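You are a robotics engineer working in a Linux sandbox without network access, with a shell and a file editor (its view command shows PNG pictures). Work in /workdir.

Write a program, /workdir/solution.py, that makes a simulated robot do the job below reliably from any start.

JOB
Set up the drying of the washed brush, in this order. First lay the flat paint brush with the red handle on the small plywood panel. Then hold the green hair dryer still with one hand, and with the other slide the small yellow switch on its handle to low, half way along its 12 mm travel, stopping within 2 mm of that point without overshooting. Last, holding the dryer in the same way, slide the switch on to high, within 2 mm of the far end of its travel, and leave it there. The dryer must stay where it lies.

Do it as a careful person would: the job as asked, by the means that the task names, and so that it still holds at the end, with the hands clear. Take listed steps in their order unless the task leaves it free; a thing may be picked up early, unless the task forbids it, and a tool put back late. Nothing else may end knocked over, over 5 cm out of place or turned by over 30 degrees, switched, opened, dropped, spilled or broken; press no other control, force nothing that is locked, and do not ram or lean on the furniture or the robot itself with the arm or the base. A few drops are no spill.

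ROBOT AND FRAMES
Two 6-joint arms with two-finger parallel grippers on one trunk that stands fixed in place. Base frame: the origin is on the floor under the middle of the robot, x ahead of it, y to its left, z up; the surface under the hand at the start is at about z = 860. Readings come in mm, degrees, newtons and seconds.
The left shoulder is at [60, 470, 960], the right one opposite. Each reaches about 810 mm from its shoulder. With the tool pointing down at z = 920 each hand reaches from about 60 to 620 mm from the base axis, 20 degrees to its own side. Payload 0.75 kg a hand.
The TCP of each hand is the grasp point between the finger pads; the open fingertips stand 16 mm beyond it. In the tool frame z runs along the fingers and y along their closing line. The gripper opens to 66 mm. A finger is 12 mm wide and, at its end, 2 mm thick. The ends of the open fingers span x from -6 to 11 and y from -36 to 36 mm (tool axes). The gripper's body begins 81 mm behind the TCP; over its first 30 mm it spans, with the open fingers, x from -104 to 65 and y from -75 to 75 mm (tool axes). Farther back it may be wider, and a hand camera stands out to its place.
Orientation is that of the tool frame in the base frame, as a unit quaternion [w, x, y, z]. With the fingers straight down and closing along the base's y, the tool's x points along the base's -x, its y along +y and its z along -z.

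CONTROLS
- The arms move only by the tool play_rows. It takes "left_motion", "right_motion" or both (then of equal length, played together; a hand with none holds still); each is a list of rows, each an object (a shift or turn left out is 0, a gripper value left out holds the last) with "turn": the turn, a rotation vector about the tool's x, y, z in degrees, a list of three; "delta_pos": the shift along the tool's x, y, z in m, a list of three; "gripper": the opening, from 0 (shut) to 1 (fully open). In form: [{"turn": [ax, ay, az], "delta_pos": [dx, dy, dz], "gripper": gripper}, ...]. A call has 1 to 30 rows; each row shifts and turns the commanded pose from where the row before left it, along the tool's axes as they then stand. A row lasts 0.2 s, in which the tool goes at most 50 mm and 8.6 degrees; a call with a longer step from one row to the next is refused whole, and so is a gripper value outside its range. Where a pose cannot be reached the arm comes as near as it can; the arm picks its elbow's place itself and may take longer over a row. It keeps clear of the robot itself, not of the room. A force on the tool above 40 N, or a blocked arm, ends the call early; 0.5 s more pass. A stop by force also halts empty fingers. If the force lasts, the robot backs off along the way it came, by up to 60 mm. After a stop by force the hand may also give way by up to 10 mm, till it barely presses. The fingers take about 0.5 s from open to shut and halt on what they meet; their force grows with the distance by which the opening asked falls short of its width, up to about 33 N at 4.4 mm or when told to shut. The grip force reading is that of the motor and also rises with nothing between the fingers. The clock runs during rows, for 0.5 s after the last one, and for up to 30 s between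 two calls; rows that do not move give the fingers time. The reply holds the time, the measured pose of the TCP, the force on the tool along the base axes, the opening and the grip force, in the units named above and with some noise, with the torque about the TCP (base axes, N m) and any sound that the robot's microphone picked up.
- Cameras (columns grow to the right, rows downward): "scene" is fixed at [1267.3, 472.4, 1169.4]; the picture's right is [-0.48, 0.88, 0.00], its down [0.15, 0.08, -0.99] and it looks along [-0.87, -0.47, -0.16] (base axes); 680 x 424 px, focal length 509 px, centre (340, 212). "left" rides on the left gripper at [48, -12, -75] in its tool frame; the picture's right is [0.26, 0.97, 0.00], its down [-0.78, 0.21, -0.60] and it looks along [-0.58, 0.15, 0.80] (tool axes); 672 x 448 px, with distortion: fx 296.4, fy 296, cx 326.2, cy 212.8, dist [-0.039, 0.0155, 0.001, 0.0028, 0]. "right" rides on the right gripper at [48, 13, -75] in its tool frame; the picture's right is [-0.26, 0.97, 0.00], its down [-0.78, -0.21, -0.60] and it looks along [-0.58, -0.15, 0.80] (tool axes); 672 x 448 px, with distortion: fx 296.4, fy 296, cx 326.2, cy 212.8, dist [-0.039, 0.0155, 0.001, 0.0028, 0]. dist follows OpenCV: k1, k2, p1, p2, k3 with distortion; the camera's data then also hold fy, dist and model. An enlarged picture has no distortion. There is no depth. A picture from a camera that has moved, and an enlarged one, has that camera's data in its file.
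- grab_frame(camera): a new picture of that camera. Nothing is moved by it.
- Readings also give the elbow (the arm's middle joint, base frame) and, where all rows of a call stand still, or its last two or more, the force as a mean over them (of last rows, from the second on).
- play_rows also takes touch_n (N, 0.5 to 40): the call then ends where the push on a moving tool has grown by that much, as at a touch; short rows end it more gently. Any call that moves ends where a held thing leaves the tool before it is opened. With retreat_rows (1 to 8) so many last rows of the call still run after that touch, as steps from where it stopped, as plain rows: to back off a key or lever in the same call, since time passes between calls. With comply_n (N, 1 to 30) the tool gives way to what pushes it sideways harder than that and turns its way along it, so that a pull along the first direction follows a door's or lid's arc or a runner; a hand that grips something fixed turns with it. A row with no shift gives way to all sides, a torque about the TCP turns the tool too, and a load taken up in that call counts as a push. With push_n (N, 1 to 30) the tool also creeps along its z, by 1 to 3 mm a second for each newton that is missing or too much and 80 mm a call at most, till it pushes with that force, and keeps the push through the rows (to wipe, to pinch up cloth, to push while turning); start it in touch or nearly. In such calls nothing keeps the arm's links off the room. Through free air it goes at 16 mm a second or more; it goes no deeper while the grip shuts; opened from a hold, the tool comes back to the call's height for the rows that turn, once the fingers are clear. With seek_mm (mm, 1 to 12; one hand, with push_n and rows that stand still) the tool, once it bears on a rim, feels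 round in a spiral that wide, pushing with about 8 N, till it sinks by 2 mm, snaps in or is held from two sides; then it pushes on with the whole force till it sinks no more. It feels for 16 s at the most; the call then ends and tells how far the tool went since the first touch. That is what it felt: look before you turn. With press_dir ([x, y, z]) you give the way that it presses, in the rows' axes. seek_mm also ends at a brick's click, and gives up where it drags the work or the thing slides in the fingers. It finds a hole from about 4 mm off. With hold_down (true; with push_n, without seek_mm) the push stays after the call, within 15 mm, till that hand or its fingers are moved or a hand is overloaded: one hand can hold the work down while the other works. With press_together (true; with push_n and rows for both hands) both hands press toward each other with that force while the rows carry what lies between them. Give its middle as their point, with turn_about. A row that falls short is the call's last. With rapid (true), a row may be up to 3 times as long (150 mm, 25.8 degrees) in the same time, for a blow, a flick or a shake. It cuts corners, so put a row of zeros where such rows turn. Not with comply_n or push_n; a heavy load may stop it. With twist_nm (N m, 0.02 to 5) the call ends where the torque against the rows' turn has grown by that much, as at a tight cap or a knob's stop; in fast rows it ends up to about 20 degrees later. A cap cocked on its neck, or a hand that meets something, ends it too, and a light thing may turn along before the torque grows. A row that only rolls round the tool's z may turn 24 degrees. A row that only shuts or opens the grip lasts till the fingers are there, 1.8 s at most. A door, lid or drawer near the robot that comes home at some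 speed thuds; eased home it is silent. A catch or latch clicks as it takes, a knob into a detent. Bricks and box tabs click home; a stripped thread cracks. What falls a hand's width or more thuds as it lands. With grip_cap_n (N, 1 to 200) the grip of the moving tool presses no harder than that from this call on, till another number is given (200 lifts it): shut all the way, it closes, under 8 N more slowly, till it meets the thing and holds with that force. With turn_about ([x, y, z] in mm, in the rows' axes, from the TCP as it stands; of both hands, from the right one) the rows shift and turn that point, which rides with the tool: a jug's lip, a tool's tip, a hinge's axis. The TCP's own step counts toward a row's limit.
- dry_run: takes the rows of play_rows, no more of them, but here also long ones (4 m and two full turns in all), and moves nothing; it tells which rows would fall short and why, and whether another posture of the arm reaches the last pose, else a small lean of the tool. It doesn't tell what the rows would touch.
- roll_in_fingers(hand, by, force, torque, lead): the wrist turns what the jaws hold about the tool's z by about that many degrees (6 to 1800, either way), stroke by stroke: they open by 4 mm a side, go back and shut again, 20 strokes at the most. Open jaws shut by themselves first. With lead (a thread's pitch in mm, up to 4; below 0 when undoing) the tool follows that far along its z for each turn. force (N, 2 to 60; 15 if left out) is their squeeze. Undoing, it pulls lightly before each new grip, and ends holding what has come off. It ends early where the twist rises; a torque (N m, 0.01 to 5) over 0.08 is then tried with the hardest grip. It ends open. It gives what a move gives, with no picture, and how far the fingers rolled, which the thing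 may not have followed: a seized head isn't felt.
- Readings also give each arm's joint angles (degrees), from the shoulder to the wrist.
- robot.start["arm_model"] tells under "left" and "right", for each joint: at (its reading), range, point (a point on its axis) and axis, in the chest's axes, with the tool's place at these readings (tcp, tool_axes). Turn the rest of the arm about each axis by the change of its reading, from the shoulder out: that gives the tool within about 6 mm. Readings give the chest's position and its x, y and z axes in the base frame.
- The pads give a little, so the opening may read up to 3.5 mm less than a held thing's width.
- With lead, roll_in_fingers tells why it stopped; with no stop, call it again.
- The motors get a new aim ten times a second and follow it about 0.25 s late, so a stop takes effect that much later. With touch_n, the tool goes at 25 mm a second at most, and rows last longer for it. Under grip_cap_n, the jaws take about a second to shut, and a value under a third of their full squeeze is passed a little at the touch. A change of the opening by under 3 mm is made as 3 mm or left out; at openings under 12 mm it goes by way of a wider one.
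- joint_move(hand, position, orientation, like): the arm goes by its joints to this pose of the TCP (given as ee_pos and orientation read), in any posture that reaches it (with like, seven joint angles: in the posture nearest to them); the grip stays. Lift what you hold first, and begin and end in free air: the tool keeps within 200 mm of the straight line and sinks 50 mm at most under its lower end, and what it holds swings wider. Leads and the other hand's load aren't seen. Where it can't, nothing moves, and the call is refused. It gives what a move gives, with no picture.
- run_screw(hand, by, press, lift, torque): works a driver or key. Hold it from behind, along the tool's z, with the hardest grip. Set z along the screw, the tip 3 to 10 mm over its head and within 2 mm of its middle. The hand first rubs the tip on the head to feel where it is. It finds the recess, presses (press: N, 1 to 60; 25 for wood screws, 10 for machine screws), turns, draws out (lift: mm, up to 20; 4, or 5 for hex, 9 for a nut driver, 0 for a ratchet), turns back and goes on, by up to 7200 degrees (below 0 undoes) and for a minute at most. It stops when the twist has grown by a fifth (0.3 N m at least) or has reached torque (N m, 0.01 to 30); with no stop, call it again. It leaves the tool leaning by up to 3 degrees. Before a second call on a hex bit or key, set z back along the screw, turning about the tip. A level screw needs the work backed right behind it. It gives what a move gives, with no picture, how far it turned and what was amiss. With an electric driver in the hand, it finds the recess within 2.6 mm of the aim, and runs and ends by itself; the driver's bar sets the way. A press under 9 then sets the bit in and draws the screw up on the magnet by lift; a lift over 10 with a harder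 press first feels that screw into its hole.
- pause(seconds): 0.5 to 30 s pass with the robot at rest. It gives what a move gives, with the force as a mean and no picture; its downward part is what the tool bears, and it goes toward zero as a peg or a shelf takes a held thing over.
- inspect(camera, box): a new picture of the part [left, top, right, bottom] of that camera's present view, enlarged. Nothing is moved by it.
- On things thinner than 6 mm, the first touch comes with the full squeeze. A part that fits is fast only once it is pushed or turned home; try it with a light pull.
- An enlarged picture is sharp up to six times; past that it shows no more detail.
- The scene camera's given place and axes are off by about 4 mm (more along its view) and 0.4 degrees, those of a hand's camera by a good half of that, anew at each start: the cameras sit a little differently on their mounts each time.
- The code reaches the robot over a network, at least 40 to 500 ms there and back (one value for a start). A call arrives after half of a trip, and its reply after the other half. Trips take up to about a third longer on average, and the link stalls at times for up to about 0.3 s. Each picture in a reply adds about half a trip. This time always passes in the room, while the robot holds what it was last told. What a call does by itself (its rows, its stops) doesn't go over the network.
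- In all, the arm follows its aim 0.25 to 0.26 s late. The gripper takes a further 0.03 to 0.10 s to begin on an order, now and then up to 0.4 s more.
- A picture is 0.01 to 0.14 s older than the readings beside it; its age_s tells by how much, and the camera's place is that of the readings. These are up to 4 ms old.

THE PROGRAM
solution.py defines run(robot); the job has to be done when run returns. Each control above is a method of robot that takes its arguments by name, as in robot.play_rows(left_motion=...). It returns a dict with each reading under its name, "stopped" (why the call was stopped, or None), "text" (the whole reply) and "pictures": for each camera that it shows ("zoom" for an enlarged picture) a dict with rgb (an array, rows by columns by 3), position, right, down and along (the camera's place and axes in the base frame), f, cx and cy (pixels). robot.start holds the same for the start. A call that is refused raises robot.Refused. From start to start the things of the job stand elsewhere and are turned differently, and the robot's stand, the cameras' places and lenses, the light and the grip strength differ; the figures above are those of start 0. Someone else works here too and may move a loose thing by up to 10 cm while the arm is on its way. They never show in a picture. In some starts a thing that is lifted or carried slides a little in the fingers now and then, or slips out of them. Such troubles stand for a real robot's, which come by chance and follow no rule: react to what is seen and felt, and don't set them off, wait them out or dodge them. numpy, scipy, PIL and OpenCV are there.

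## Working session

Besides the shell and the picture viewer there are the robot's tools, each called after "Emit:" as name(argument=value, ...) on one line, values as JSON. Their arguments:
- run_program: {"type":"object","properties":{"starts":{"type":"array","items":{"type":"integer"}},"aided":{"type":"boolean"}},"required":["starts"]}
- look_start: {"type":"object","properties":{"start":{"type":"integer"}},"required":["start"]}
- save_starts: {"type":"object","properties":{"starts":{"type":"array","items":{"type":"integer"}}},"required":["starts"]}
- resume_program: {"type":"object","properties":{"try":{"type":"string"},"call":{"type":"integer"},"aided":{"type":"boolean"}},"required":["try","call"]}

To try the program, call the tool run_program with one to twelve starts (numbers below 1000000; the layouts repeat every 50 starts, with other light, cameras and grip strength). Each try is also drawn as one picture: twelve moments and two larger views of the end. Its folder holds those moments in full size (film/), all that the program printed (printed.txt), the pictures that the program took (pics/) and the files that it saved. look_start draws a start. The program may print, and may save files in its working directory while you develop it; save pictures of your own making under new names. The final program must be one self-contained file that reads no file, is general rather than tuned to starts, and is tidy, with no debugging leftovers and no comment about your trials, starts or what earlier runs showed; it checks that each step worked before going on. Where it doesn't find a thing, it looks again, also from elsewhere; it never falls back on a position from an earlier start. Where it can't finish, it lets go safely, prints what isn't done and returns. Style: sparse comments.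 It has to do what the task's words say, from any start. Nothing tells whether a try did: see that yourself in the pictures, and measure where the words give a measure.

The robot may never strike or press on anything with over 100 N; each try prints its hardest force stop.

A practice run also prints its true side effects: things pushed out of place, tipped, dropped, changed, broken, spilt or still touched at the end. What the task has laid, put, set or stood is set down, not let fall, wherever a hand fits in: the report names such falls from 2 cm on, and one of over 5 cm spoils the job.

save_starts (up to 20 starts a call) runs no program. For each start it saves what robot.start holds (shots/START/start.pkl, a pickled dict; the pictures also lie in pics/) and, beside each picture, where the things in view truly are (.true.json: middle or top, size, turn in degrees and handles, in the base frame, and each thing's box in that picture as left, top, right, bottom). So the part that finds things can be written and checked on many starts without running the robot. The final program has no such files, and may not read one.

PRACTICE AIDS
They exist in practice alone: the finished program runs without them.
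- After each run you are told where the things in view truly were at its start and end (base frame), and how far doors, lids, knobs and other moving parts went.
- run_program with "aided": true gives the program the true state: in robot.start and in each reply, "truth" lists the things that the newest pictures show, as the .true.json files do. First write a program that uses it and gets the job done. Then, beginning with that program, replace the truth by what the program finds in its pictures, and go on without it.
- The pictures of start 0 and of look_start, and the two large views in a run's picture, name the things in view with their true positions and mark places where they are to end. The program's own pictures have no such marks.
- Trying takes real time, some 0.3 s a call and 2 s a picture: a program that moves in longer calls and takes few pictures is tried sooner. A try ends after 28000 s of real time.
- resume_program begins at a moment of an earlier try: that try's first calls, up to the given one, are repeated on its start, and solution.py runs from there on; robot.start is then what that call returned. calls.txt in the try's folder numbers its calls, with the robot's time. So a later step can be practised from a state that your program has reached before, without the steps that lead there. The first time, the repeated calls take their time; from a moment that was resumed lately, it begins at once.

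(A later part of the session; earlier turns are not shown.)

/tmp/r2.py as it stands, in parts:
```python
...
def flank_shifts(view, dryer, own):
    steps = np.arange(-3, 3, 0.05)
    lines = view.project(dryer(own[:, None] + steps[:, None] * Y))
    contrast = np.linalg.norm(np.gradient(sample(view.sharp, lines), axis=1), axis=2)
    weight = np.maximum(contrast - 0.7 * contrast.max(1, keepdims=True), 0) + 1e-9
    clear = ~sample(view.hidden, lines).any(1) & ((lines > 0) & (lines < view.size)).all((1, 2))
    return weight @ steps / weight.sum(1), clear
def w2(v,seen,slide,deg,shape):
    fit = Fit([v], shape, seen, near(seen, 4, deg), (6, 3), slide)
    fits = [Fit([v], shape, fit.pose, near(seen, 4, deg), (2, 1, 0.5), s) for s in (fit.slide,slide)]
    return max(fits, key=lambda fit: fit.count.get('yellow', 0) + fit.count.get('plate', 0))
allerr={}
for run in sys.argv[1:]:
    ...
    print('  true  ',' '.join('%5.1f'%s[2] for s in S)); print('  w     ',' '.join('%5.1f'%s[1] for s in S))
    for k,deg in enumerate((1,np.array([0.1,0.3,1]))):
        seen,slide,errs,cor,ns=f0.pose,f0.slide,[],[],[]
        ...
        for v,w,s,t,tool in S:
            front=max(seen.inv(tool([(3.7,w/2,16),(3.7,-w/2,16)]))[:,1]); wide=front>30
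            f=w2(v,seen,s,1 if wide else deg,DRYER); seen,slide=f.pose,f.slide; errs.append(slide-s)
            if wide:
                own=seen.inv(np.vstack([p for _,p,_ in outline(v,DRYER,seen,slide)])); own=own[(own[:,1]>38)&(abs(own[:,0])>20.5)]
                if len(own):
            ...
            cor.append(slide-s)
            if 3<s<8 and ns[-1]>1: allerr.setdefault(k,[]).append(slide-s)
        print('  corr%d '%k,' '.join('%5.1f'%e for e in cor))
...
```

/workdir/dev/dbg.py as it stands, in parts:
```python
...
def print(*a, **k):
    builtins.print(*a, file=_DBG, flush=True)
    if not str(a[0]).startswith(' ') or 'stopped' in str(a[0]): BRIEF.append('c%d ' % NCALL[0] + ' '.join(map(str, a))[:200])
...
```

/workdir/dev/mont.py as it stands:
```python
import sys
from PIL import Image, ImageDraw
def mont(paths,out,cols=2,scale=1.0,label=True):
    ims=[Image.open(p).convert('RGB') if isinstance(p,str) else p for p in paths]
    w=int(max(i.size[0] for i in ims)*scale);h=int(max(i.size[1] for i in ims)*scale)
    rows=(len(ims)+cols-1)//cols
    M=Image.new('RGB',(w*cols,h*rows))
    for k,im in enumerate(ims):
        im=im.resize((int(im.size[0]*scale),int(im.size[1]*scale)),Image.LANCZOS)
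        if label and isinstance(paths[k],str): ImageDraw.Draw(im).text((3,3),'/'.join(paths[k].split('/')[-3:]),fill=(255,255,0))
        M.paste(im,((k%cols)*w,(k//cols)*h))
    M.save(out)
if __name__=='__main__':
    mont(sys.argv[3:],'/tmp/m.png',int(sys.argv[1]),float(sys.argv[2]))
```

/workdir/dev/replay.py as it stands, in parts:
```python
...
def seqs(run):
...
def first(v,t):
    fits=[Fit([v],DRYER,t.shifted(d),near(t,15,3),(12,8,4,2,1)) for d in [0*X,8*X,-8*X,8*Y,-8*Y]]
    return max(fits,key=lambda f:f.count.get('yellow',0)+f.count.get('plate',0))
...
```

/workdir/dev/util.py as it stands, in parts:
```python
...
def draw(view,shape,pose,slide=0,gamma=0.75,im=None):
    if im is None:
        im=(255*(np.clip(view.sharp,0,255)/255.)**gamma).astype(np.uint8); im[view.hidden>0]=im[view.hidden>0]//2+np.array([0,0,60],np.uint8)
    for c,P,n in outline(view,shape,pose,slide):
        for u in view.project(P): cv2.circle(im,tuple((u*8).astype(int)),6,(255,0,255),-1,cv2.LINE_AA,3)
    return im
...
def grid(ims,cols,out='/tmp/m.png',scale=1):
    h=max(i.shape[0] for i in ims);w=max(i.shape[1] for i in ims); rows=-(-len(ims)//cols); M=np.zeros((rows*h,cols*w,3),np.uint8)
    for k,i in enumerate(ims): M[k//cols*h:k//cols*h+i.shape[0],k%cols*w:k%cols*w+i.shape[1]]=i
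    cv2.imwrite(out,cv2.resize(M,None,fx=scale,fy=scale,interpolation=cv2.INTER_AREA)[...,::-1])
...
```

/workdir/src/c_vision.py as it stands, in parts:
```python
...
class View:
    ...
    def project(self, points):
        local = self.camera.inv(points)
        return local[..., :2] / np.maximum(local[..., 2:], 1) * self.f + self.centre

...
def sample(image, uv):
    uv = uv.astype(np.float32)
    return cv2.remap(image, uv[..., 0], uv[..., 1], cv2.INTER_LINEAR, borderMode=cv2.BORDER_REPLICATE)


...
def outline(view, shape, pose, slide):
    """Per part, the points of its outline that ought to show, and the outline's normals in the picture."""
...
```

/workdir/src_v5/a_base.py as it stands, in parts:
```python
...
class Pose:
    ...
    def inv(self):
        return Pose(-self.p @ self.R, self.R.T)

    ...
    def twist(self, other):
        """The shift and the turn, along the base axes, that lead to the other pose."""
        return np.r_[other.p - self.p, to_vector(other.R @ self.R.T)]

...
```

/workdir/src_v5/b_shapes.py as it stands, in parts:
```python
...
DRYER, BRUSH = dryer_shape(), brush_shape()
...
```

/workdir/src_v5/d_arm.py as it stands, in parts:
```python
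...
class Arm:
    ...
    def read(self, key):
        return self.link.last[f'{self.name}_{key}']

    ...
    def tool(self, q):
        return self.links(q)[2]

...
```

```bash
cd /workdir; python3 - <<'E'
s=open('/tmp/r2.py').read()
s=s.replace("front=max(seen.inv(tool([(3.7,w/2,16),(3.7,-w/2,16)]))[:,1]); wide=front>30",
"wide=(sample(v.hidden,v.project(seen(np.c_[np.arange(-6,7,2.),np.full(7,27.),np.zeros(7)]))[None])==0).sum()>=4")
s=s.replace("enumerate((1,np.array([0.1,0.3,1])))","enumerate((np.array([0.1,1,1]),np.array([0.1,0.3,1])))")
s=s.replace("f=w2(v,seen,s,1 if wide else deg,DRYER)","f=w2(v,seen,s,1 if w>39 else deg,DRYER)")
open('/tmp/r2.py','w').write(s)
E
time python3 /tmp/r2.py $(cd runs; ls -d 022* 023*) 2>&1 | cut -c1-150 | grep -v "^  w"
```

```text
022_start11 23 {'yellow': 80, 'plate': 84, 'green': 107}
  true    -0.0   0.0   0.1   0.1   0.5   1.0   0.0   0.0  -0.0   0.1   0.1   0.3   0.5   1.5   2.1   5.4   5.5   6.6   6.7   7.8  11.9  12.0  12.0
  corr0    0.1   0.3   0.2   0.3   0.2   0.2   0.3   0.2   0.3   0.3   0.3   0.3   0.3   0.3   0.2   0.3   0.2   0.2   0.2  -0.0   0.1   0.1  -0.0
  corr1    0.1   0.2   0.2   0.3   0.2   0.3   0.3   0.2   0.2   0.3   0.3   0.3   0.3   0.2   0.2   0.2   0.2   0.2   0.2  -0.1   0.1   0.1  -0.1
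  n         -9    -8     8    -8    -8    -8     8    -8    -8    -8    -8    -8     7    -8    -8    -8    -8    -8    -7    -8    -8    -7   -10
022_start13 10 {'yellow': 80, 'plate': 102, 'green': 48}
  true     0.0   0.1   1.9   3.8   6.6   6.7   8.0  12.0  12.0  12.0
  corr0    0.0   0.0  -0.0  -0.0   0.0  -0.1  -0.1  -0.1  -0.1  -0.1
  corr1    0.0   0.0  -0.0  -0.0   0.0  -0.1  -0.1  -0.1  -0.1  -0.1
  n          0     0     0     0     0     0     0     0     0     0
022_start14 12 {'yellow': 80, 'plate': 85, 'green': 37}
  true    -0.0  -0.0   0.2   0.8   2.2   4.5   6.0   6.0   6.0  12.0  12.0  12.0
  corr0    0.1   0.1   0.1   0.1   0.0   0.0   0.0   0.0   0.0  -0.1  -0.0  -0.0
  corr1    0.1   0.1   0.1   0.1   0.0   0.0   0.0   0.0   0.0  -0.1  -0.1  -0.0
  n        -16   -13   -11   -12   -11   -11   -11   -11    11    10    11   -17
022_start17 12 {'yellow': 80, 'plate': 61, 'green': 35}
  true    -0.0  -0.0   0.5   0.8   2.1   3.9   5.6   5.6   6.0  11.9  12.0  12.0
  corr0    0.0  -0.0  -0.1  -0.0  -0.0  -0.0  -0.1  -0.0  -0.1  -0.0  -0.1  -0.3
  corr1    0.0  -0.0  -0.1  -0.0  -0.0  -0.0  -0.1  -0.0  -0.1  -0.0  -0.1  -0.3
  n        -18    12    12    12    12    12    12    12    12    12    12    12
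022_start19 11 {'yellow': 76, 'plate': 106, 'green': 57}
  true    -0.0   0.2   1.2   2.9   4.4   6.2   6.3   7.6  12.0  12.0  12.0
  corr0   -0.0  -0.0  -0.1  -0.1  -0.1   0.0  -0.1   0.1  -0.1  -0.2  -0.0
  corr1   -0.0   0.0   0.0  -0.0  -0.1   0.0  -0.1   0.0  -0.1  -0.2  -0.0
  n        -10    -8     8     8     8     8     8     8     8     8    -9
022_start2 12 {'yellow': 80, 'plate': 70, 'green': 31}
  true    -0.0  -0.0   0.8   2.4   4.0   5.7   5.7   5.7   8.1  12.0  12.0  12.0
  corr0    0.1   0.2   0.2   0.1   0.1   0.1   0.1   0.1   0.1  -0.0   0.0   0.1
  corr1    0.1   0.2   0.2   0.1   0.1   0.1   0.1   0.1   0.1  -0.1   0.0   0.1
  n        -21   -15    14    14    14    14    14    14    14    13    14   -17
022_start3 12 {'yellow': 80, 'plate': 60, 'green': 32}
  true    -0.0   0.0   0.8   2.5   4.3   5.8   5.8   5.8   7.7  11.9  12.0  12.0
  corr0    0.0  -0.5  -0.7  -0.7  -0.6  -0.8  -0.8  -0.7  -0.8  -0.7  -0.8  -0.1
  corr1    0.0  -0.5  -0.6  -0.7  -0.6  -0.8  -0.8  -0.7  -0.8  -0.7  -0.8  -0.1
  n        -20    13    14    14    14    14    14    14    14    14    14   -16
022_start6 11 {'yellow': 80, 'plate': 71, 'green': 61}
  true    -0.0   0.1   1.5   2.5   5.0   5.0   7.1   8.2  11.9  12.0  12.0
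  corr0    0.0   0.1   0.1   0.1   0.1   0.1   0.2   0.3   0.3   0.2  -0.0
  corr1    0.0   0.1   0.1   0.1   0.1   0.1   0.2   0.3   0.3   0.2  -0.0
  n         -2    -5    -5    -7    -8    -5    -7    -8    -6    -3   -13
022_start7 10 {'yellow': 80, 'plate': 80, 'green': 34}
  true    -0.0   0.3   1.6   3.6   5.3   5.4   7.2  12.0  12.0  12.0
  corr0   -0.1  -0.1  -0.1  -0.2  -0.2  -0.1  -0.0  -0.1  -0.1  -0.1
  corr1   -0.1  -0.1  -0.1  -0.2  -0.2  -0.1  -0.0  -0.1  -0.1  -0.1
  n        -22   -15   -15    15    14   -15   -15   -15   -18   -17
022_start9 10 {'yellow': 80, 'plate': 111, 'green': 58}
  true    -0.0  -0.0   0.0   0.3   0.6   1.2   1.8   3.5   1.3   0.0
  corr0   -0.0  -0.1  -0.1  -0.1  -0.1  -0.1  -0.0   0.0  -0.1  -0.0
  corr1   -0.0  -0.1  -0.0  -0.1  -0.1  -0.1  -0.0  -0.0  -0.1   0.0
  n        -16    -5    -4     4     4     4     4     4     4   -13
022_start9 14 {'yellow': 77, 'plate': 103, 'green': 36}
  true     0.0   0.0   0.9   2.6   3.4   5.2   5.2   5.2   6.8   6.9   7.5  11.9  12.0  12.0
  corr0   -0.0   0.0  -0.1  -0.1  -0.1  -0.1  -0.1  -0.1   0.0  -0.0  -0.0   0.1  -0.0  -0.0
  corr1   -0.0   0.0  -0.1  -0.1  -0.1  -0.1  -0.0  -0.1   0.0  -0.0  -0.0   0.1  -0.0  -0.0
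  n          0     0     0     0     0     0     0     0     0     0     0     0     0     0
023_start50 10 {'yellow': 80, 'plate': 89, 'green': 44}
  true    -0.0   0.1   0.4   2.2   4.4   7.0   7.1  12.0  12.0  12.0
  corr0   -0.0  -0.0  -0.0  -0.1  -0.1  -0.1  -0.1  -0.1  -0.1  -0.1
  corr1   -0.0  -0.0  -0.0  -0.1  -0.1  -0.1  -0.1  -0.1  -0.1  -0.1
  n          0     0     0     0     0     0     0     0     0     0
023_start51 10 {'yellow': 80, 'plate': 81, 'green': 27}
  true    -0.0   0.1   1.0   2.5   4.9   4.9   5.8  12.0  12.0  12.0
  corr0   -0.0  -0.5  -0.5  -0.6  -0.7  -0.5  -0.6  -0.8  -1.0  -0.0
  corr1   -0.0  -0.5  -0.5  -0.6  -0.7  -0.5  -0.6  -0.8  -1.0  -0.0
  n        -20    13    14    14    14    14    14    14    14   -21
023_start52 11 {'yellow': 80, 'plate': 67, 'green': 42}
  true    -0.0   0.1   1.3   3.0   4.9   4.9   4.9   7.9  12.0  12.0  12.0
  corr0    0.2   0.3   0.7   0.4   0.5   0.5   0.5   0.3   0.0   0.1   0.2
  corr1    0.2   0.2   0.6   0.4   0.5   0.4   0.5   0.3   0.1   0.1   0.2
  n        -12    11    11    11    11    11    11    11    11    11   -11
023_start53 11 {'yellow': 79, 'plate': 72, 'green': 31}
  true    -0.0  -0.0   0.8   3.0   4.9   4.9   4.9   7.0  12.0  12.0  12.0
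  corr0    0.1   0.0  -0.0   0.0  -0.0   0.0  -0.0  -0.0  -0.1  -0.0  -0.0
  corr1    0.1   0.1  -0.0   0.0  -0.1   0.0  -0.0  -0.0  -0.1  -0.0  -0.0
  n        -19   -15   -13   -13    13   -13    13    13    13    13   -17
023_start54 10 {'yellow': 80, 'plate': 91, 'green': 25}
  true    -0.0  -0.0   0.1   0.5   0.8   1.1   2.1   2.6   0.8   0.0
  corr0   -0.1  -0.1  -0.1  -0.1  -0.1  -0.0  -0.1   0.1  -0.1  -0.1
  corr1   -0.1  -0.1  -0.1  -0.1  -0.2  -0.0  -0.2   0.0  -0.1  -0.1
  n        -17    -5     5     5     5     5     5     5     5   -11
023_start54 9 {'yellow': 80, 'plate': 95, 'green': 68}
  true    -0.0   0.2   1.0   2.7   4.4   4.3   5.3   7.6  12.0
  corr0   -0.0  -0.0   0.0  -0.1  -0.1  -0.1  -0.1  -0.1  -0.1
  corr1   -0.0  -0.1   0.0  -0.1  -0.1  -0.1  -0.1  -0.1  -0.1
  n         -2     2     2     2     2     2     2     2     2
023_start55 10 {'yellow': 80, 'plate': 78, 'green': 62}
  true    -0.0   0.5   1.8   3.6   5.7   5.7   6.6  12.0  12.0  12.0
  corr0   -0.0  -0.0  -0.1  -0.0  -0.0  -0.0  -0.1  -0.1   0.1   0.0
  corr1   -0.0  -0.0  -0.1  -0.0  -0.0  -0.0  -0.1  -0.1   0.1   0.0
  n        -24   -24   -23   -24    24   -23    23    23   -24   -23
023_start56 22 {'yellow': 80, 'plate': 69, 'green': 59}
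  true    -0.0   0.1   0.4   1.0   1.3   2.0   3.5   0.1   0.0   0.0   0.5   1.1   1.9   2.8   3.9   6.0   6.0   6.3   8.7  12.0  12.0  12.0
  corr0    0.0  -0.0   0.0   0.0   0.0   0.0  -0.1   0.0   0.1   0.0   0.1   0.1   0.1   0.0  -0.0   0.0   0.0   0.1  -0.2   0.1   0.1  -0.0
  corr1    0.0  -0.0   0.0  -0.0  -0.0   0.0  -0.2   0.0   0.1   0.0   0.1   0.1   0.1   0.0  -0.0   0.0   0.0   0.1  -0.2   0.1   0.1  -0.0
  n         -3    -1    -3    -6    -8     8     8    -8    -3    -3    -2    -2    -5    -5    -8    -8    -6    -7     7    -4    -3   -13
023_start57 12 {'yellow': 80, 'plate': 70, 'green': 32}
  true    -0.0  -0.0   0.8   1.7   3.3   5.3   5.3   5.3   7.3  12.0  12.0  12.0
  corr0    0.0   0.0   0.1   0.0   0.1   0.0   0.1  -0.0  -0.0  -0.1  -0.1   0.0
  corr1    0.0   0.0   0.1   0.0   0.0  -0.0   0.1  -0.0  -0.1  -0.1  -0.1   0.0
  n        -21   -15    14    14    14    15    14    15    14    14    15   -17
023_start58 13 {'yellow': 79, 'plate': 79, 'green': 79}
  true    -0.0  -0.0   0.3   1.1   2.0   3.2   4.7   4.6   4.6   6.5  12.0  12.0  12.0
  corr0    0.0   0.0   0.0   0.0   0.1   0.1  -0.0   0.0   0.0   0.1  -0.0   0.0   0.1
  corr1    0.0   0.0   0.0   0.0   0.1   0.1  -0.0   0.0   0.0   0.1  -0.0  -0.0   0.1
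  n          0     0     0     0     0     0     0     0     0     0     0     0     0
023_start59 20 {'yellow': 80, 'plate': 107, 'green': 59}
  true    -0.0   0.1   0.5   0.7   1.1   1.7   2.6   4.1   3.9   3.8   4.8   5.5   6.3   7.3   7.9   8.1   8.2  11.9  12.0  12.0
  corr0    0.0   0.0   0.0   0.0   0.1  -0.0   0.0   0.1  -0.0   0.0  -0.0  -0.1  -0.0  -0.1  -0.1  -0.0  -0.0  -0.0  -0.1  -0.1
  corr1    0.0   0.0   0.0   0.0   0.1  -0.0   0.0   0.1  -0.0  -0.0  -0.0  -0.0  -0.0  -0.1  -0.1  -0.0  -0.0  -0.0  -0.1  -0.1
  n        -16    -5    -4     4     4     4     4     4     4     4     4     4     4     4     4    -9    -5     5    -5     5
023_start60 21 {'yellow': 80, 'plate': 96, 'green': 65}
  true    -0.0  -0.0   0.2   0.5   0.9   1.6   2.4   3.7   1.8   0.0   0.1   0.2   0.8   1.4   2.6   5.0   5.1   5.8  12.0  12.0  12.0
  corr0    0.1   0.1   0.2   0.1   0.2   0.1   0.1   0.0   0.2   0.4   0.4   0.3   0.4   0.3   0.3   0.3   0.3   0.2   0.2   0.2  -0.2
  corr1    0.1   0.2   0.2   0.1   0.2   0.2   0.1   0.1   0.2   0.4   0.4   0.3   0.4   0.2   0.3   0.3   0.3   0.2   0.2   0.2  -0.2
  n         -7    -7    -7     7     7     7     7     6     7   -18   -10    -7    -7    -7     7     7    -7     7     7    -6   -10
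023_start61 7 {'yellow': 80, 'plate': 96, 'green': 85}
  true    -0.0   1.9   4.7   4.7  11.9  12.0  12.0
  corr0   -0.1   0.0   0.0   0.0   0.1   0.0  -0.1
  corr1   -0.1   0.0   0.0   0.0   0.1   0.0  -0.1
  n         -8    -7    -8    -8    -7    -7   -10
0 -0.07746451960183338 0.29396414561343986 -0.7905538447261717 0.5241462771322816 54
1 -0.08344986956695051 0.29262539053190184 -0.7807934689843483 0.496909569480497 54
real	1m11.876s
user	1m11.237s
sys	0m0.471s
```

```bash
cd /workdir; cat > /tmp/r3.py <<'E'
src=open('/tmp/r2.py').read(); exec(src[:src.index('allerr={}')])
ims=[]
for run in ('022_start3','023_start51','023_start52'):
    S=seqs(run)[0]
    f=first(S[2][0],S[2][3]); seen=f.pose; own=None
    for v,w,s,t,tool in S[3:6]:
        f=w2(v,seen,s,1 if w>39 else np.array([0.1,0.3,1]),DRYER); print(seen.twist(f.pose)); seen=f.pose
        if own is None:
            own=seen.inv(np.vstack([p for _,p,_ in outline(v,DRYER,seen,f.slide)])); own=own[(own[:,1]>38)&(abs(own[:,0])>20.5)]
        sh,ok=flank_shifts(v,seen,own); print(run,w,s,f.slide,sh[ok])
        im=draw(v,DRYER,seen,f.slide)
        for u in v.project(seen((own+sh[:,None]*Y)[ok])): cv2.circle(im,tuple(int(k) for k in u),2,(0,255,0),-1)
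        ims.append(im)
grid(ims,3,scale=0.7)
E
python3 /tmp/r3.py
```

```text
[-0.38  0.58  0.11 -0.15 -0.06  0.05]
022_start3 43.9 -0.0 0.025448947339118268 [-1.27 -1.24 -1.2  -1.16 -1.12 -1.24 -1.47 -1.64 -1.62 -1.57 -1.52 -1.49 -1.44 -1.38 -0.4  -0.46 -0.41 -0.44 -0.41 -0.47]
[ 1.05  0.03 -1.74 -0.02  0.11  0.4 ]
022_start3 35.3 0.0 -0.09224204676663715 [-0.92 -0.86 -0.81 -0.78 -0.86 -1.07 -1.28 -1.23 -1.15 -1.09 -1.03 -0.96 -0.89]
[-0.3   0.12 -0.16  0.03  0.02 -0.05]
022_start3 33.3 0.8 0.7270638503244603 [-0.8  -0.76 -0.71 -0.65 -0.61 -0.74 -0.91 -1.07 -1.02 -0.96 -0.92 -0.86 -0.79 -0.73]
[-0.01  0.3   0.36 -0.22  0.03  0.13]
023_start51 43.9 -0.0 -0.0010168320629986775 [-0.89 -0.94 -1.25 -1.23 -1.19 -1.14 -1.38 -1.61 -1.6  -1.56 -1.52 -1.46 -1.41 -1.35 -0.23 -0.26 -0.25 -0.25 -0.23 -0.22]
[-0.64 -0.29 -1.66 -0.03  0.03  0.13]
023_start51 36.0 0.1 -0.017225228350950732 [-0.73 -0.94 -0.88 -0.83 -0.77 -0.99 -1.23 -1.2  -1.15 -1.09 -1.03 -0.97 -0.92]
[ 0.2   0.05  0.05 -0.07  0.01  0.07]
023_start51 33.5 1.0 0.8619516581696526 [-0.67 -0.64 -0.93 -0.89 -0.85 -0.79 -1.03 -1.26 -1.23 -1.16 -1.11 -1.06 -0.99 -0.93]
[ 0.24  0.56 -0.61  0.06  0.54 -0.07]
023_start52 43.7 -0.0 0.1629807823251762 [-1.46 -1.54 -1.75 -1.97 -1.99 -1.94 -1.9  -1.86 -1.8  -1.78 -1.74 -1.32]
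[-0.22 -0.29  0.66 -0.12 -0.06  0.06]
023_start52 34.8 0.1 0.29695635949699234 [-1.54 -1.5  -1.58 -1.8  -2.02 -2.03 -1.97 -1.96 -1.93 -1.86 -1.83 -1.79]
[ 0.07 -0.2   0.38 -0.21 -0.05  0.31]
023_start52 32.1 1.3 1.7129972936986673 [-1.64 -1.74 -1.94 -2.13 -2.16 -2.13 -2.08 -2.04 -1.98 -1.93 -1.88]
```

View /tmp/m.png

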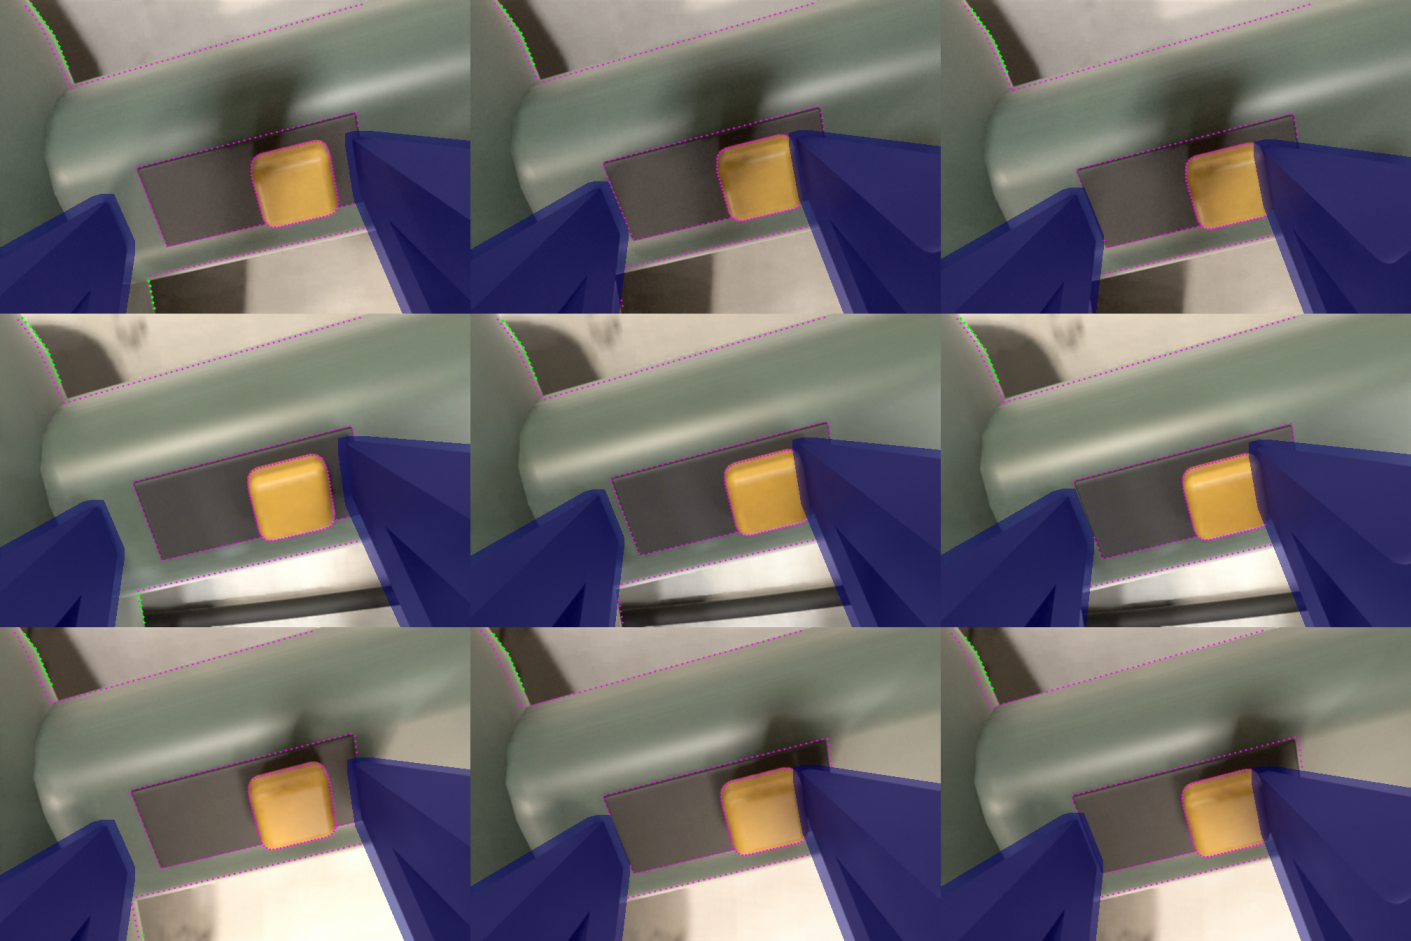

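```bash
cd /workdir; python3 - <<'E'
s=open('/tmp/r2.py').read()
s=s.replace("            if wide:\n","            P=np.vstack([p[1] for p in f.pairs]); wide=((abs(P[:,1]-7)>18.9)&(abs(P[:,0])<7.9)).sum()>=3\n            if wide:\n")
s=s.replace("enumerate((np.array([0.1,1,1]),np.array([0.1,0.3,1])))","enumerate((np.array([0.1,1,1]),))")
s=s.replace("if 3<s<8 and ns[-1]>1","if 3<s<8")
open('/tmp/r2.py','w').write(s)
E
time python3 /tmp/r2.py $(cd runs; ls -d 021* 022* 023*) 2>&1 | cut -c1-150 | grep -v "^  w\|true" | paste - - - | awk -F'\t' '{print substr($1,1,14), $2; print "              ", $3}'
```

```text
021_start1 14    corr0   -0.0   0.0   0.0   0.2   0.3   0.3   0.2   0.1   0.1   0.1   0.1   0.0  -0.1  -0.0
                 n        -20   -20   -21   -19   -15   -13   -14   -19   -20   -21   -21   -16   -22   -21
021_start11 10   corr0    0.1   0.0   0.0   0.2   0.2   0.2   0.2   0.2   0.2   0.0
                 n         -9    -8    -8    -7    -7    -8    -7    -7    -8   -12
021_start12 13   corr0    0.1   0.1  -0.1  -0.1  -0.1  -0.0  -0.0  -0.0  -0.0  -0.1   0.0  -0.1   0.0
                 n        -10    -9   -15   -10    -9   -10    10    -9    -9   -10   -11   -11   -13
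021_start13 13   corr0    0.0   0.0   0.0   0.0   0.0  -0.0   0.0  -0.0   0.0   0.0  -0.1  -0.0  -0.0
                 n          0     0     0     0     0     0     0     0     0     0     0     0     0
021_start15 15   corr0   -0.1   0.0   0.1   0.1   0.1   0.1   0.1   0.1   0.1   0.1   0.0   0.0  -0.0  -0.0   0.0
                 n        -25   -24   -25   -25   -25   -25   -25   -26   -25   -26   -27   -27   -26   -24   -22
021_start16 14   corr0    0.3   0.2   0.2   0.1   0.1   0.1   0.0   0.1   0.1   0.0   0.1   0.0   0.1   0.1
                 n        -16   -18   -19   -19   -18   -13   -13   -13   -19   -21   -17   -15   -20   -16
021_start18 13   corr0   -0.0  -0.0  -0.0   0.1  -0.1  -0.1   0.0   0.0  -0.1  -0.0   0.0  -0.0  -0.0
                 n         -6    -6    -9    -3    -3    -4    -3    -4    -6    -4    -5    -6   -13
021_start4 11    corr0    0.1   0.1   0.1   0.1   0.0   0.1   0.1   0.0  -0.1  -0.1  -0.2
                 n         -5    -5    -5    -5    -5    -5    -5    -5    -5    -5    -5
022_start11 23   corr0    0.1   0.3   0.2   0.3   0.2   0.2   0.2   0.2   0.2   0.3   0.3   0.3   0.3   0.2   0.2   0.2   0.2   0.2   0.2  -0.1   0.1   0.1  -0.0
                 n         -9    -8    -8    -8    -8    -8    -8    -8    -8    -8    -8    -8    -8    -8    -8    -8    -8    -8    -7    -8    -8    -7   -10
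022_start13 10   corr0    0.0   0.0  -0.0  -0.0   0.0  -0.1  -0.1  -0.1  -0.1  -0.1
                 n          0     0     0     0     0     0     0     0     0     0
022_start14 12   corr0    0.1   0.1   0.1   0.1   0.0   0.0   0.0   0.0   0.1  -0.1   0.0  -0.0
                 n        -16   -13   -11   -12   -11   -11   -11   -11   -11   -10   -10   -17
022_start17 12   corr0    0.0   0.0   0.0   0.0   0.1   0.1   0.0   0.0   0.0   0.1  -0.1  -0.0
                 n        -18   -12   -12   -13   -12   -12   -12   -13   -13   -13   -13   -15
022_start19 11   corr0   -0.0  -0.0  -0.0   0.0  -0.0   0.1  -0.0   0.1  -0.0   0.0  -0.0
                 n        -10    -8    -9    -9     9     9    -9     9     9    -9    -9
022_start2 12    corr0    0.1   0.2   0.2   0.1   0.1   0.2   0.2   0.2   0.2   0.1   0.2   0.1
                 n        -21   -15   -15    14    14   -14   -15   -15   -14   -14   -14   -17
022_start3 12    corr0    0.0  -0.1  -0.1  -0.1  -0.0  -0.1  -0.1  -0.0  -0.1  -0.1  -0.1  -0.1
                 n        -20   -12   -14   -14   -14   -14   -15   -15   -14   -14   -14   -16
022_start6 11    corr0    0.0   0.1   0.1   0.1   0.1   0.1   0.2   0.3   0.3   0.2  -0.0
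                 n         -2    -5    -5    -7    -8    -6    -7    -7    -7    -4   -13
022_start7 10    corr0   -0.1  -0.1  -0.1  -0.1  -0.1  -0.1  -0.0  -0.1  -0.1  -0.1
                 n        -22   -15   -15   -15   -15   -15   -15   -15   -18   -17
022_start9 10    corr0   -0.0  -0.1  -0.1  -0.1  -0.1  -0.1  -0.1  -0.1  -0.1   0.0
                 n        -16    -5    -4    -5     5     4     4     5     5   -13
022_start9 14    corr0   -0.0   0.0  -0.1  -0.1  -0.1  -0.1  -0.1  -0.1   0.0  -0.0  -0.0   0.1  -0.0  -0.0
                 n          0     0     0     0     0     0     0     0     0     0     0     0     0     0
023_start50 10   corr0   -0.0  -0.0  -0.0  -0.1  -0.1  -0.1  -0.1  -0.1  -0.1  -0.1
                 n          0     0     0     0     0     0     0     0     0     0
023_start51 10   corr0   -0.0  -0.1  -0.1  -0.1  -0.1  -0.1  -0.0  -0.3  -0.3  -0.0
                 n        -20   -14   -14   -14   -14   -14   -15   -16   -15   -20
023_start52 11   corr0    0.2   0.2   0.4   0.3   0.3   0.4   0.4   0.2   0.2   0.2   0.2
                 n        -12   -12   -11   -12    12   -11   -10    10   -12   -12   -11
023_start53 11   corr0    0.1   0.0  -0.0   0.0   0.0   0.0   0.0  -0.0  -0.0  -0.0  -0.0
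                 n        -19   -15   -13   -13   -14   -13   -14   -15   -14   -15   -17
023_start54 10   corr0   -0.1  -0.1  -0.1  -0.1  -0.1  -0.0  -0.1   0.1  -0.1  -0.1
                 n        -17    -6    -5     5     5     5     5     5     5   -11
023_start54 9    corr0   -0.0  -0.0   0.1  -0.0  -0.0  -0.0  -0.0  -0.1  -0.1
                 n         -2    -4     4     4     4     4     3     3     4
023_start55 10   corr0   -0.0  -0.0  -0.1  -0.0   0.1  -0.0   0.2  -0.0   0.1   0.0
                 n        -24   -24   -24   -23   -24   -24   -25   -23   -24   -23
023_start56 22   corr0    0.0  -0.0   0.0   0.0   0.0   0.1   0.1   0.1   0.1   0.0   0.1   0.1   0.1   0.0  -0.0   0.0   0.0   0.2  -0.1   0.1   0.1  -0.0
                 n         -3    -1    -3    -6    -8    -9     9    -9    -3    -3    -2    -2    -5    -4    -8    -8    -7    -8    -8    -4    -3   -13
023_start57 12   corr0    0.0   0.0   0.0   0.1   0.1   0.1   0.1   0.1   0.0   0.0   0.1   0.0
                 n        -21   -15   -15   -15   -15   -15   -15   -14   -15   -14   -15   -17
023_start58 13   corr0    0.0   0.0   0.0   0.0   0.1   0.1  -0.0   0.0   0.0   0.1  -0.0   0.0   0.1
                 n          0     0     0     0     0     0     0     0     0     0     0     0     0
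023_start59 20   corr0    0.0   0.0   0.0   0.0   0.1  -0.0   0.0   0.1  -0.0   0.0  -0.0  -0.1  -0.0  -0.1  -0.1  -0.0  -0.0   0.0  -0.1  -0.1
                 n        -16    -5    -4     4     4     4     4     4     4     4     4     4     4     4     4    -9    -5    -4    -5    -6
023_start60 21   corr0    0.1   0.1   0.2   0.2   0.2   0.2   0.1   0.1   0.2   0.4   0.4   0.3   0.4   0.3   0.3   0.3   0.3   0.2   0.2   0.2  -0.2
                 n         -7    -7    -7    -7     7     7     7    -6    -7   -18    -9    -6    -7    -7    -7    -6    -7    -6    -6    -6   -10
023_start61 7    corr0   -0.1   0.0   0.0   0.0   0.1   0.0  -0.1
                 n         -8    -8    -8    -8    -7    -7   -10
0 0.0410664639 
               
real	0m58.279s
user	0m57.724s
sys	0m0.660s
```

```bash
cd /workdir; sed -n '/take_hold/,$p' runs/021_start13/dbg.txt | grep -v "^ jaws\|^ go" | cut -c1-130; diff <(sed -n '/def step_up/,/def set_high/p' src_v4/g_switch.py) /dev/null | head -70; sed -n '/take_hold/,$p' runs/023_start60/dbg.txt | grep -v "^ jaws\|^ go" | cut -c1-130;
```

```text
 take_hold c85-94 0.5s None
  f021 c97 fit dryer [ 407.9 -115.2  906.2] -140.4 up [1.  7.7] err [ 0.5 -5.9  1.1 -0.6  0.8 -0.4] {'yellow': (35, 0.85), 'plate'
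 watch c97-98 0.2s w 44.0/43.9 tip [46.1  1.5 88.7] s -0.03 true -0.0 off 1.5 dryer [449.0, -94.0, 891.0] -140.0 8
 settle c98-100 0.0s right miss [ 1.5  0.5 -2.1 -0.1 -0.1 -0.1] lag [-3.9 -2.7 -0.1]
 watch c100-101 0.3s w 44.0/43.9 tip [20.2 -6.7 41.2] s -0.02 true -0.0 off -6.7 dryer [449.0, -94.0, 891.0] -140.0 8
 settle c101-103 0.0s right miss [-0.3  0.4 -1.7 -0.1  0.1 -0.2] lag [-2.9 -2.9  0.7]
 watch c103-104 0.3s w 44.0/43.9 tip [ 7.9 -8.5 17.4] s -0.05 true -0.0 off -8.5 dryer [449.0, -94.0, 891.0] -140.0 8
 settle c104-107 0.0s right miss [-1.2 -0.3  0.4 -0.2  0.2  0.1] lag [ 2.2 -0.   5.7]
 watch c107-108 0.3s w 44.0/43.9 tip [  1.4 -10.1   2.6] s -0.01 true -0.0 off -10.1 dryer [449.0, -95.0, 891.0] -140.0 8
 watch c109-110 0.3s w 44.0/43.9 tip [  1.7 -10.1   2.1] s -0.00 true -0.0 off -10.1 dryer [449.0, -95.0, 891.0] -140.0 8
 watch c111-112 0.3s w 44.0/43.9 tip [ 2.  -9.6  1.8] s -0.00 true -0.0 off -9.6 dryer [449.0, -95.0, 891.0] -140.0 8
 watch c113-114 0.2s w 44.0/43.7 tip [ 2.2 -9.5  1.8] s -0.00 true 0.0 off -9.5 dryer [449.0, -95.0, 891.0] -140.0 8
 watch c115-116 0.3s w 44.0/43.7 tip [ 2.3 -9.4  1.8] s -0.00 true 0.0 off -9.4 dryer [449.0, -95.0, 891.0] -140.0 8
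 watch c117-118 0.3s w 44.0/43.4 tip [ 2.4 -9.3  1.9] s -0.02 true -0.0 off -9.3 dryer [449.0, -95.0, 891.0] -140.0 8
 watch c119-120 0.2s w 35.0/35.0 tip [ 0.5 -2.2  1.7] s 4.73 true 4.7 off -7.0 dryer [449.0, -95.0, 891.0] -140.0 8
 watch c122-123 0.2s w 42.0/42.5 tip [ 1.2 -6.2  1.8] s 4.66 true 4.7 off -10.8 dryer [449.0, -95.0, 891.0] -140.0 8
 push_to c104-123 2.0s None
 watch c125-126 0.3s w 39.0/38.9 tip [ 1.2 -4.1  1.9] s 4.62 true 4.6 off -8.7 dryer [449.0, -95.0, 891.0] -140.0 8
 watch c127-128 0.3s w 39.0/38.9 tip [ 1.3 -3.8  1.9] s 4.61 true 4.6 off -8.4 dryer [449.0, -95.0, 891.0] -140.0 8
   [sound] 129 ['heard: click']
 watch c129-130 0.2s w 31.8/31.9 tip [-0.3  2.2  1.7] s 11.86 true 12.0 off -9.6 dryer [449.0, -95.0, 891.0] -141.0 8
 watch c132-133 0.2s w 38.8/38.6 tip [ 1.4 -2.1  1.9] s 11.94 true 12.0 off -14.1 dryer [449.0, -95.0, 891.0] -141.0 8
 push_to c123-133 0.9s None
 watch c135-136 0.3s w 44.0/43.7 tip [13.5  2.  13.6] s 11.97 true 12.0 off -9.9 dryer [449.0, -95.0, 891.0] -141.0 8
Done: the brush lies on the panel and the switch is at 12.0 mm.
 take_hold c83-95 0.8s None
  f021 c99 fit dryer [604.6 -76.8 906. ] -2.0 up [2.4 7.6] err [ 4.6 -2.3  0.9 -0.1 -2.3  0. ] {'yellow': (42, 1.0), 'plate': (74,
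 watch c99-100 0.3s w 44.0/44.0 tip [-30.5 -31.4  88.4] s -0.10 true -0.0 off -31.3 dryer [559.0, -58.0, 891.0] -2.0 8
 settle c100-103 0.0s right miss [-0.8 -0.8 -2.6 -0.2  0.3 -0.2] lag [ 0.9 -1.6  4.9]
 watch c103-104 0.2s w 44.0/44.0 tip [-10.8 -17.6  40.9] s -0.14 true -0.0 off -17.4 dryer [559.0, -58.0, 891.0] -2.0 8
 settle c104-106 0.0s right miss [-0.7 -0.3 -0.5  0.1  0.2 -0.3] lag [-0.1 -2.8  1.2]
 watch c106-107 0.3s w 44.1/44.0 tip [ -1.3 -12.   16.9] s -0.03 true -0.0 off -12.0 dryer [559.0, -58.0, 890.0] -2.0 8
 settle c107-110 0.0s right miss [-0.8 -1.1  0.9  0.1 -0.   0.2] lag [-0.   1.2  0.6]
 watch c110-111 0.2s w 44.1/44.0 tip [  2.8 -10.    1.5] s 0.06 true -0.0 off -10.0 dryer [559.0, -58.0, 890.0] -2.0 8
 watch c112-113 0.2s w 37.1/36.7 tip [ 2.2 -7.2  1.5] s 0.17 true -0.0 off -7.4 dryer [560.0, -58.0, 890.0] -2.0 8
 watch c114-115 0.3s w 34.0/33.8 tip [ 2.3 -6.6  1.6] s 0.44 true 0.2 off -7.0 dryer [560.0, -58.0, 890.0] -2.0 8
 watch c116-117 0.3s w 30.9/30.8 tip [ 2.4 -6.1  1.7] s 0.75 true 0.5 off -6.9 dryer [560.0, -58.0, 890.0] -2.0 8
 watch c118-119 0.2s w 27.8/27.8 tip [ 2.5 -5.6  1.8] s 1.22 true 0.9 off -6.8 dryer [560.0, -58.0, 890.0] -2.0 8
 watch c120-121 0.2s w 24.7/24.8 tip [ 2.4 -4.9  1.8] s 1.90 true 1.6 off -6.8 dryer [560.0, -58.0, 890.0] -2.0 8
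 watch c122-123 0.2s w 21.6/21.9 tip [ 2.4 -3.9  1.9] s 2.81 true 2.4 off -6.7 dryer [560.0, -58.0, 890.0] -2.0 8
 watch c124-125 0.2s w 18.5/18.9 tip [ 2.1 -2.6  1.8] s 4.09 true 3.7 off -6.7 dryer [560.0, -58.0, 890.0] -2.0 8
 watch c127-128 0.2s w 25.5/25.9 tip [ 2.1 -4.4  1.9] s 2.20 true 1.8 off -6.6 dryer [560.0, -58.0, 890.0] -2.0 8
 push_to c111-128 1.9s None
   [sound] 129 ['heard: click']
 settle c129-136 0.0s right miss [-0.4 -0.4 -0.9 -0.1  0.4 -0.2] lag [  1.4  -1.8 -17.5]
 watch c136-137 0.2s w 40.3/40.0 tip [-2.9 -7.7 14.4] s 0.63 true 0.0 off -8.3 dryer [559.0, -58.0, 890.0] -2.0 8
 settle c137-141 0.0s right miss [-0.9  0.4  0.  -0.  -0.2 -0.1] lag [ 0.6 -1.8  1.2]
 watch c141-142 0.2s w 40.3/40.0 tip [ 3.  -7.1  3.6] s 0.54 true 0.1 off -7.6 dryer [559.0, -58.0, 890.0] -2.0 8
 watch c143-144 0.3s w 37.2/37.0 tip [ 3.5 -6.1  3.4] s 0.60 true 0.2 off -6.7 dryer [559.0, -58.0, 890.0] -2.0 8
 watch c145-146 0.2s w 34.1/34.3 tip [ 3.3 -5.4  3.1] s 1.54 true 0.8 off -6.9 dryer [559.0, -58.0, 890.0] -2.0 8
 watch c147-148 0.2s w 31.0/31.3 tip [ 2.9 -4.8  3.3] s 1.70 true 1.4 off -6.5 dryer [559.0, -58.0, 890.0] -2.0 8
 watch c149-150 0.2s w 27.9/28.6 tip [ 2.6 -3.5  3.1] s 2.96 true 2.6 off -6.4 dryer [559.0, -58.0, 890.0] -2.0 8
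 watch c151-152 0.3s w 24.8/24.6 tip [ 2.  -1.6  2.9] s 5.40 true 5.0 off -7.0 dryer [559.0, -58.0, 890.0] -2.0 8
 watch c154-155 0.2s w 31.8/31.6 tip [ 2.8 -4.8  2. ] s 5.45 true 5.1 off -10.2 dryer [559.0, -58.0, 890.0] -2.0 8
 push_to c142-155 1.5s None
 watch c157-158 0.2s w 24.3/24.8 tip [ 1.6 -0.7  2.1] s 6.12 true 5.8 off -6.8 dryer [559.0, -58.0, 890.0] -2.0 8
   [sound] 160 ['heard: click']
 watch c160-161 0.2s w 21.2/20.8 tip [1.  3.7 5.1] s 12.26 true 12.0 off -8.6 dryer [559.0, -58.0, 890.0] -2.0 8
 watch c163-164 0.2s w 28.2/27.8 tip [2.  1.  4.6] s 12.29 true 12.0 off -11.3 dryer [559.0, -58.0, 890.0] -2.0 8
 push_to c155-164 0.7s None
 watch c166-167 0.2s w 40.0/39.7 tip [ -9.1 -15.2   6.5] s 11.88 true 12.0 off -27.1 dryer [559.0, -58.0, 890.0] -2.0 8
Done: the brush lies on the panel and the switch is at 11.9 mm.
```

```bash
cd /workdir; grep -B6 "Switch:" runs/023_start51/dbg.txt | cut -c1-200; python3 dev/mont.py 2 1 runs/022_start19/f019*.jpg runs/022_start19/f020*.jpg runs/023_start51/f019*.jpg runs/023_start51/f020*.jpg
```

```text
 learn c83-83 0.0s True left dryer L [ 0.8 -0.2 -0.1 -2.8 -0.   0.5] R [-1.  -0.5  0.1  1.9  0.6 -0.1] up [0.1 8. ] err [ 0.8 -3.3  0.9 -0.1 -0.3 -0.1] lens [ 47.7 -11.1 -72.6] True
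 plan c76-83 2.6s holder left w 0 cost 18.3 at [-133.7   67.2   15.1] z [ 0.7  0.6 -0.4] push 0.0 x [1. 0. 0.] z [ 0. -0. -1.]
 go c83-84 0.1s left [ -46.5   43.1   64.3   14.6   -1.5 -104.5] miss [-0.6 -0.8  1.4] w 66.1
  f019 c85 fit dryer [ 532.8 -235.   909.2] -89.9 up [-0.7  8.2] err [-1.1 -4.4  3.1  0.7 -0.5  0.1] {'green': (48, 0.52)}
 settle c85-87 0.0s left miss [ 1.5 -1.6 -0.8  0.4 -0.3  0.2] lag [0.4 2.2 2.6]
  f020 c88 fit dryer [ 532.1 -236.   908.9] -89.9 up [-0.6  8.2] err [-1.9 -5.4  2.8  0.6 -0.5  0.1] {'green': (18, 0.23)}
Switch: the dryer is not where the left hand saw it.
```

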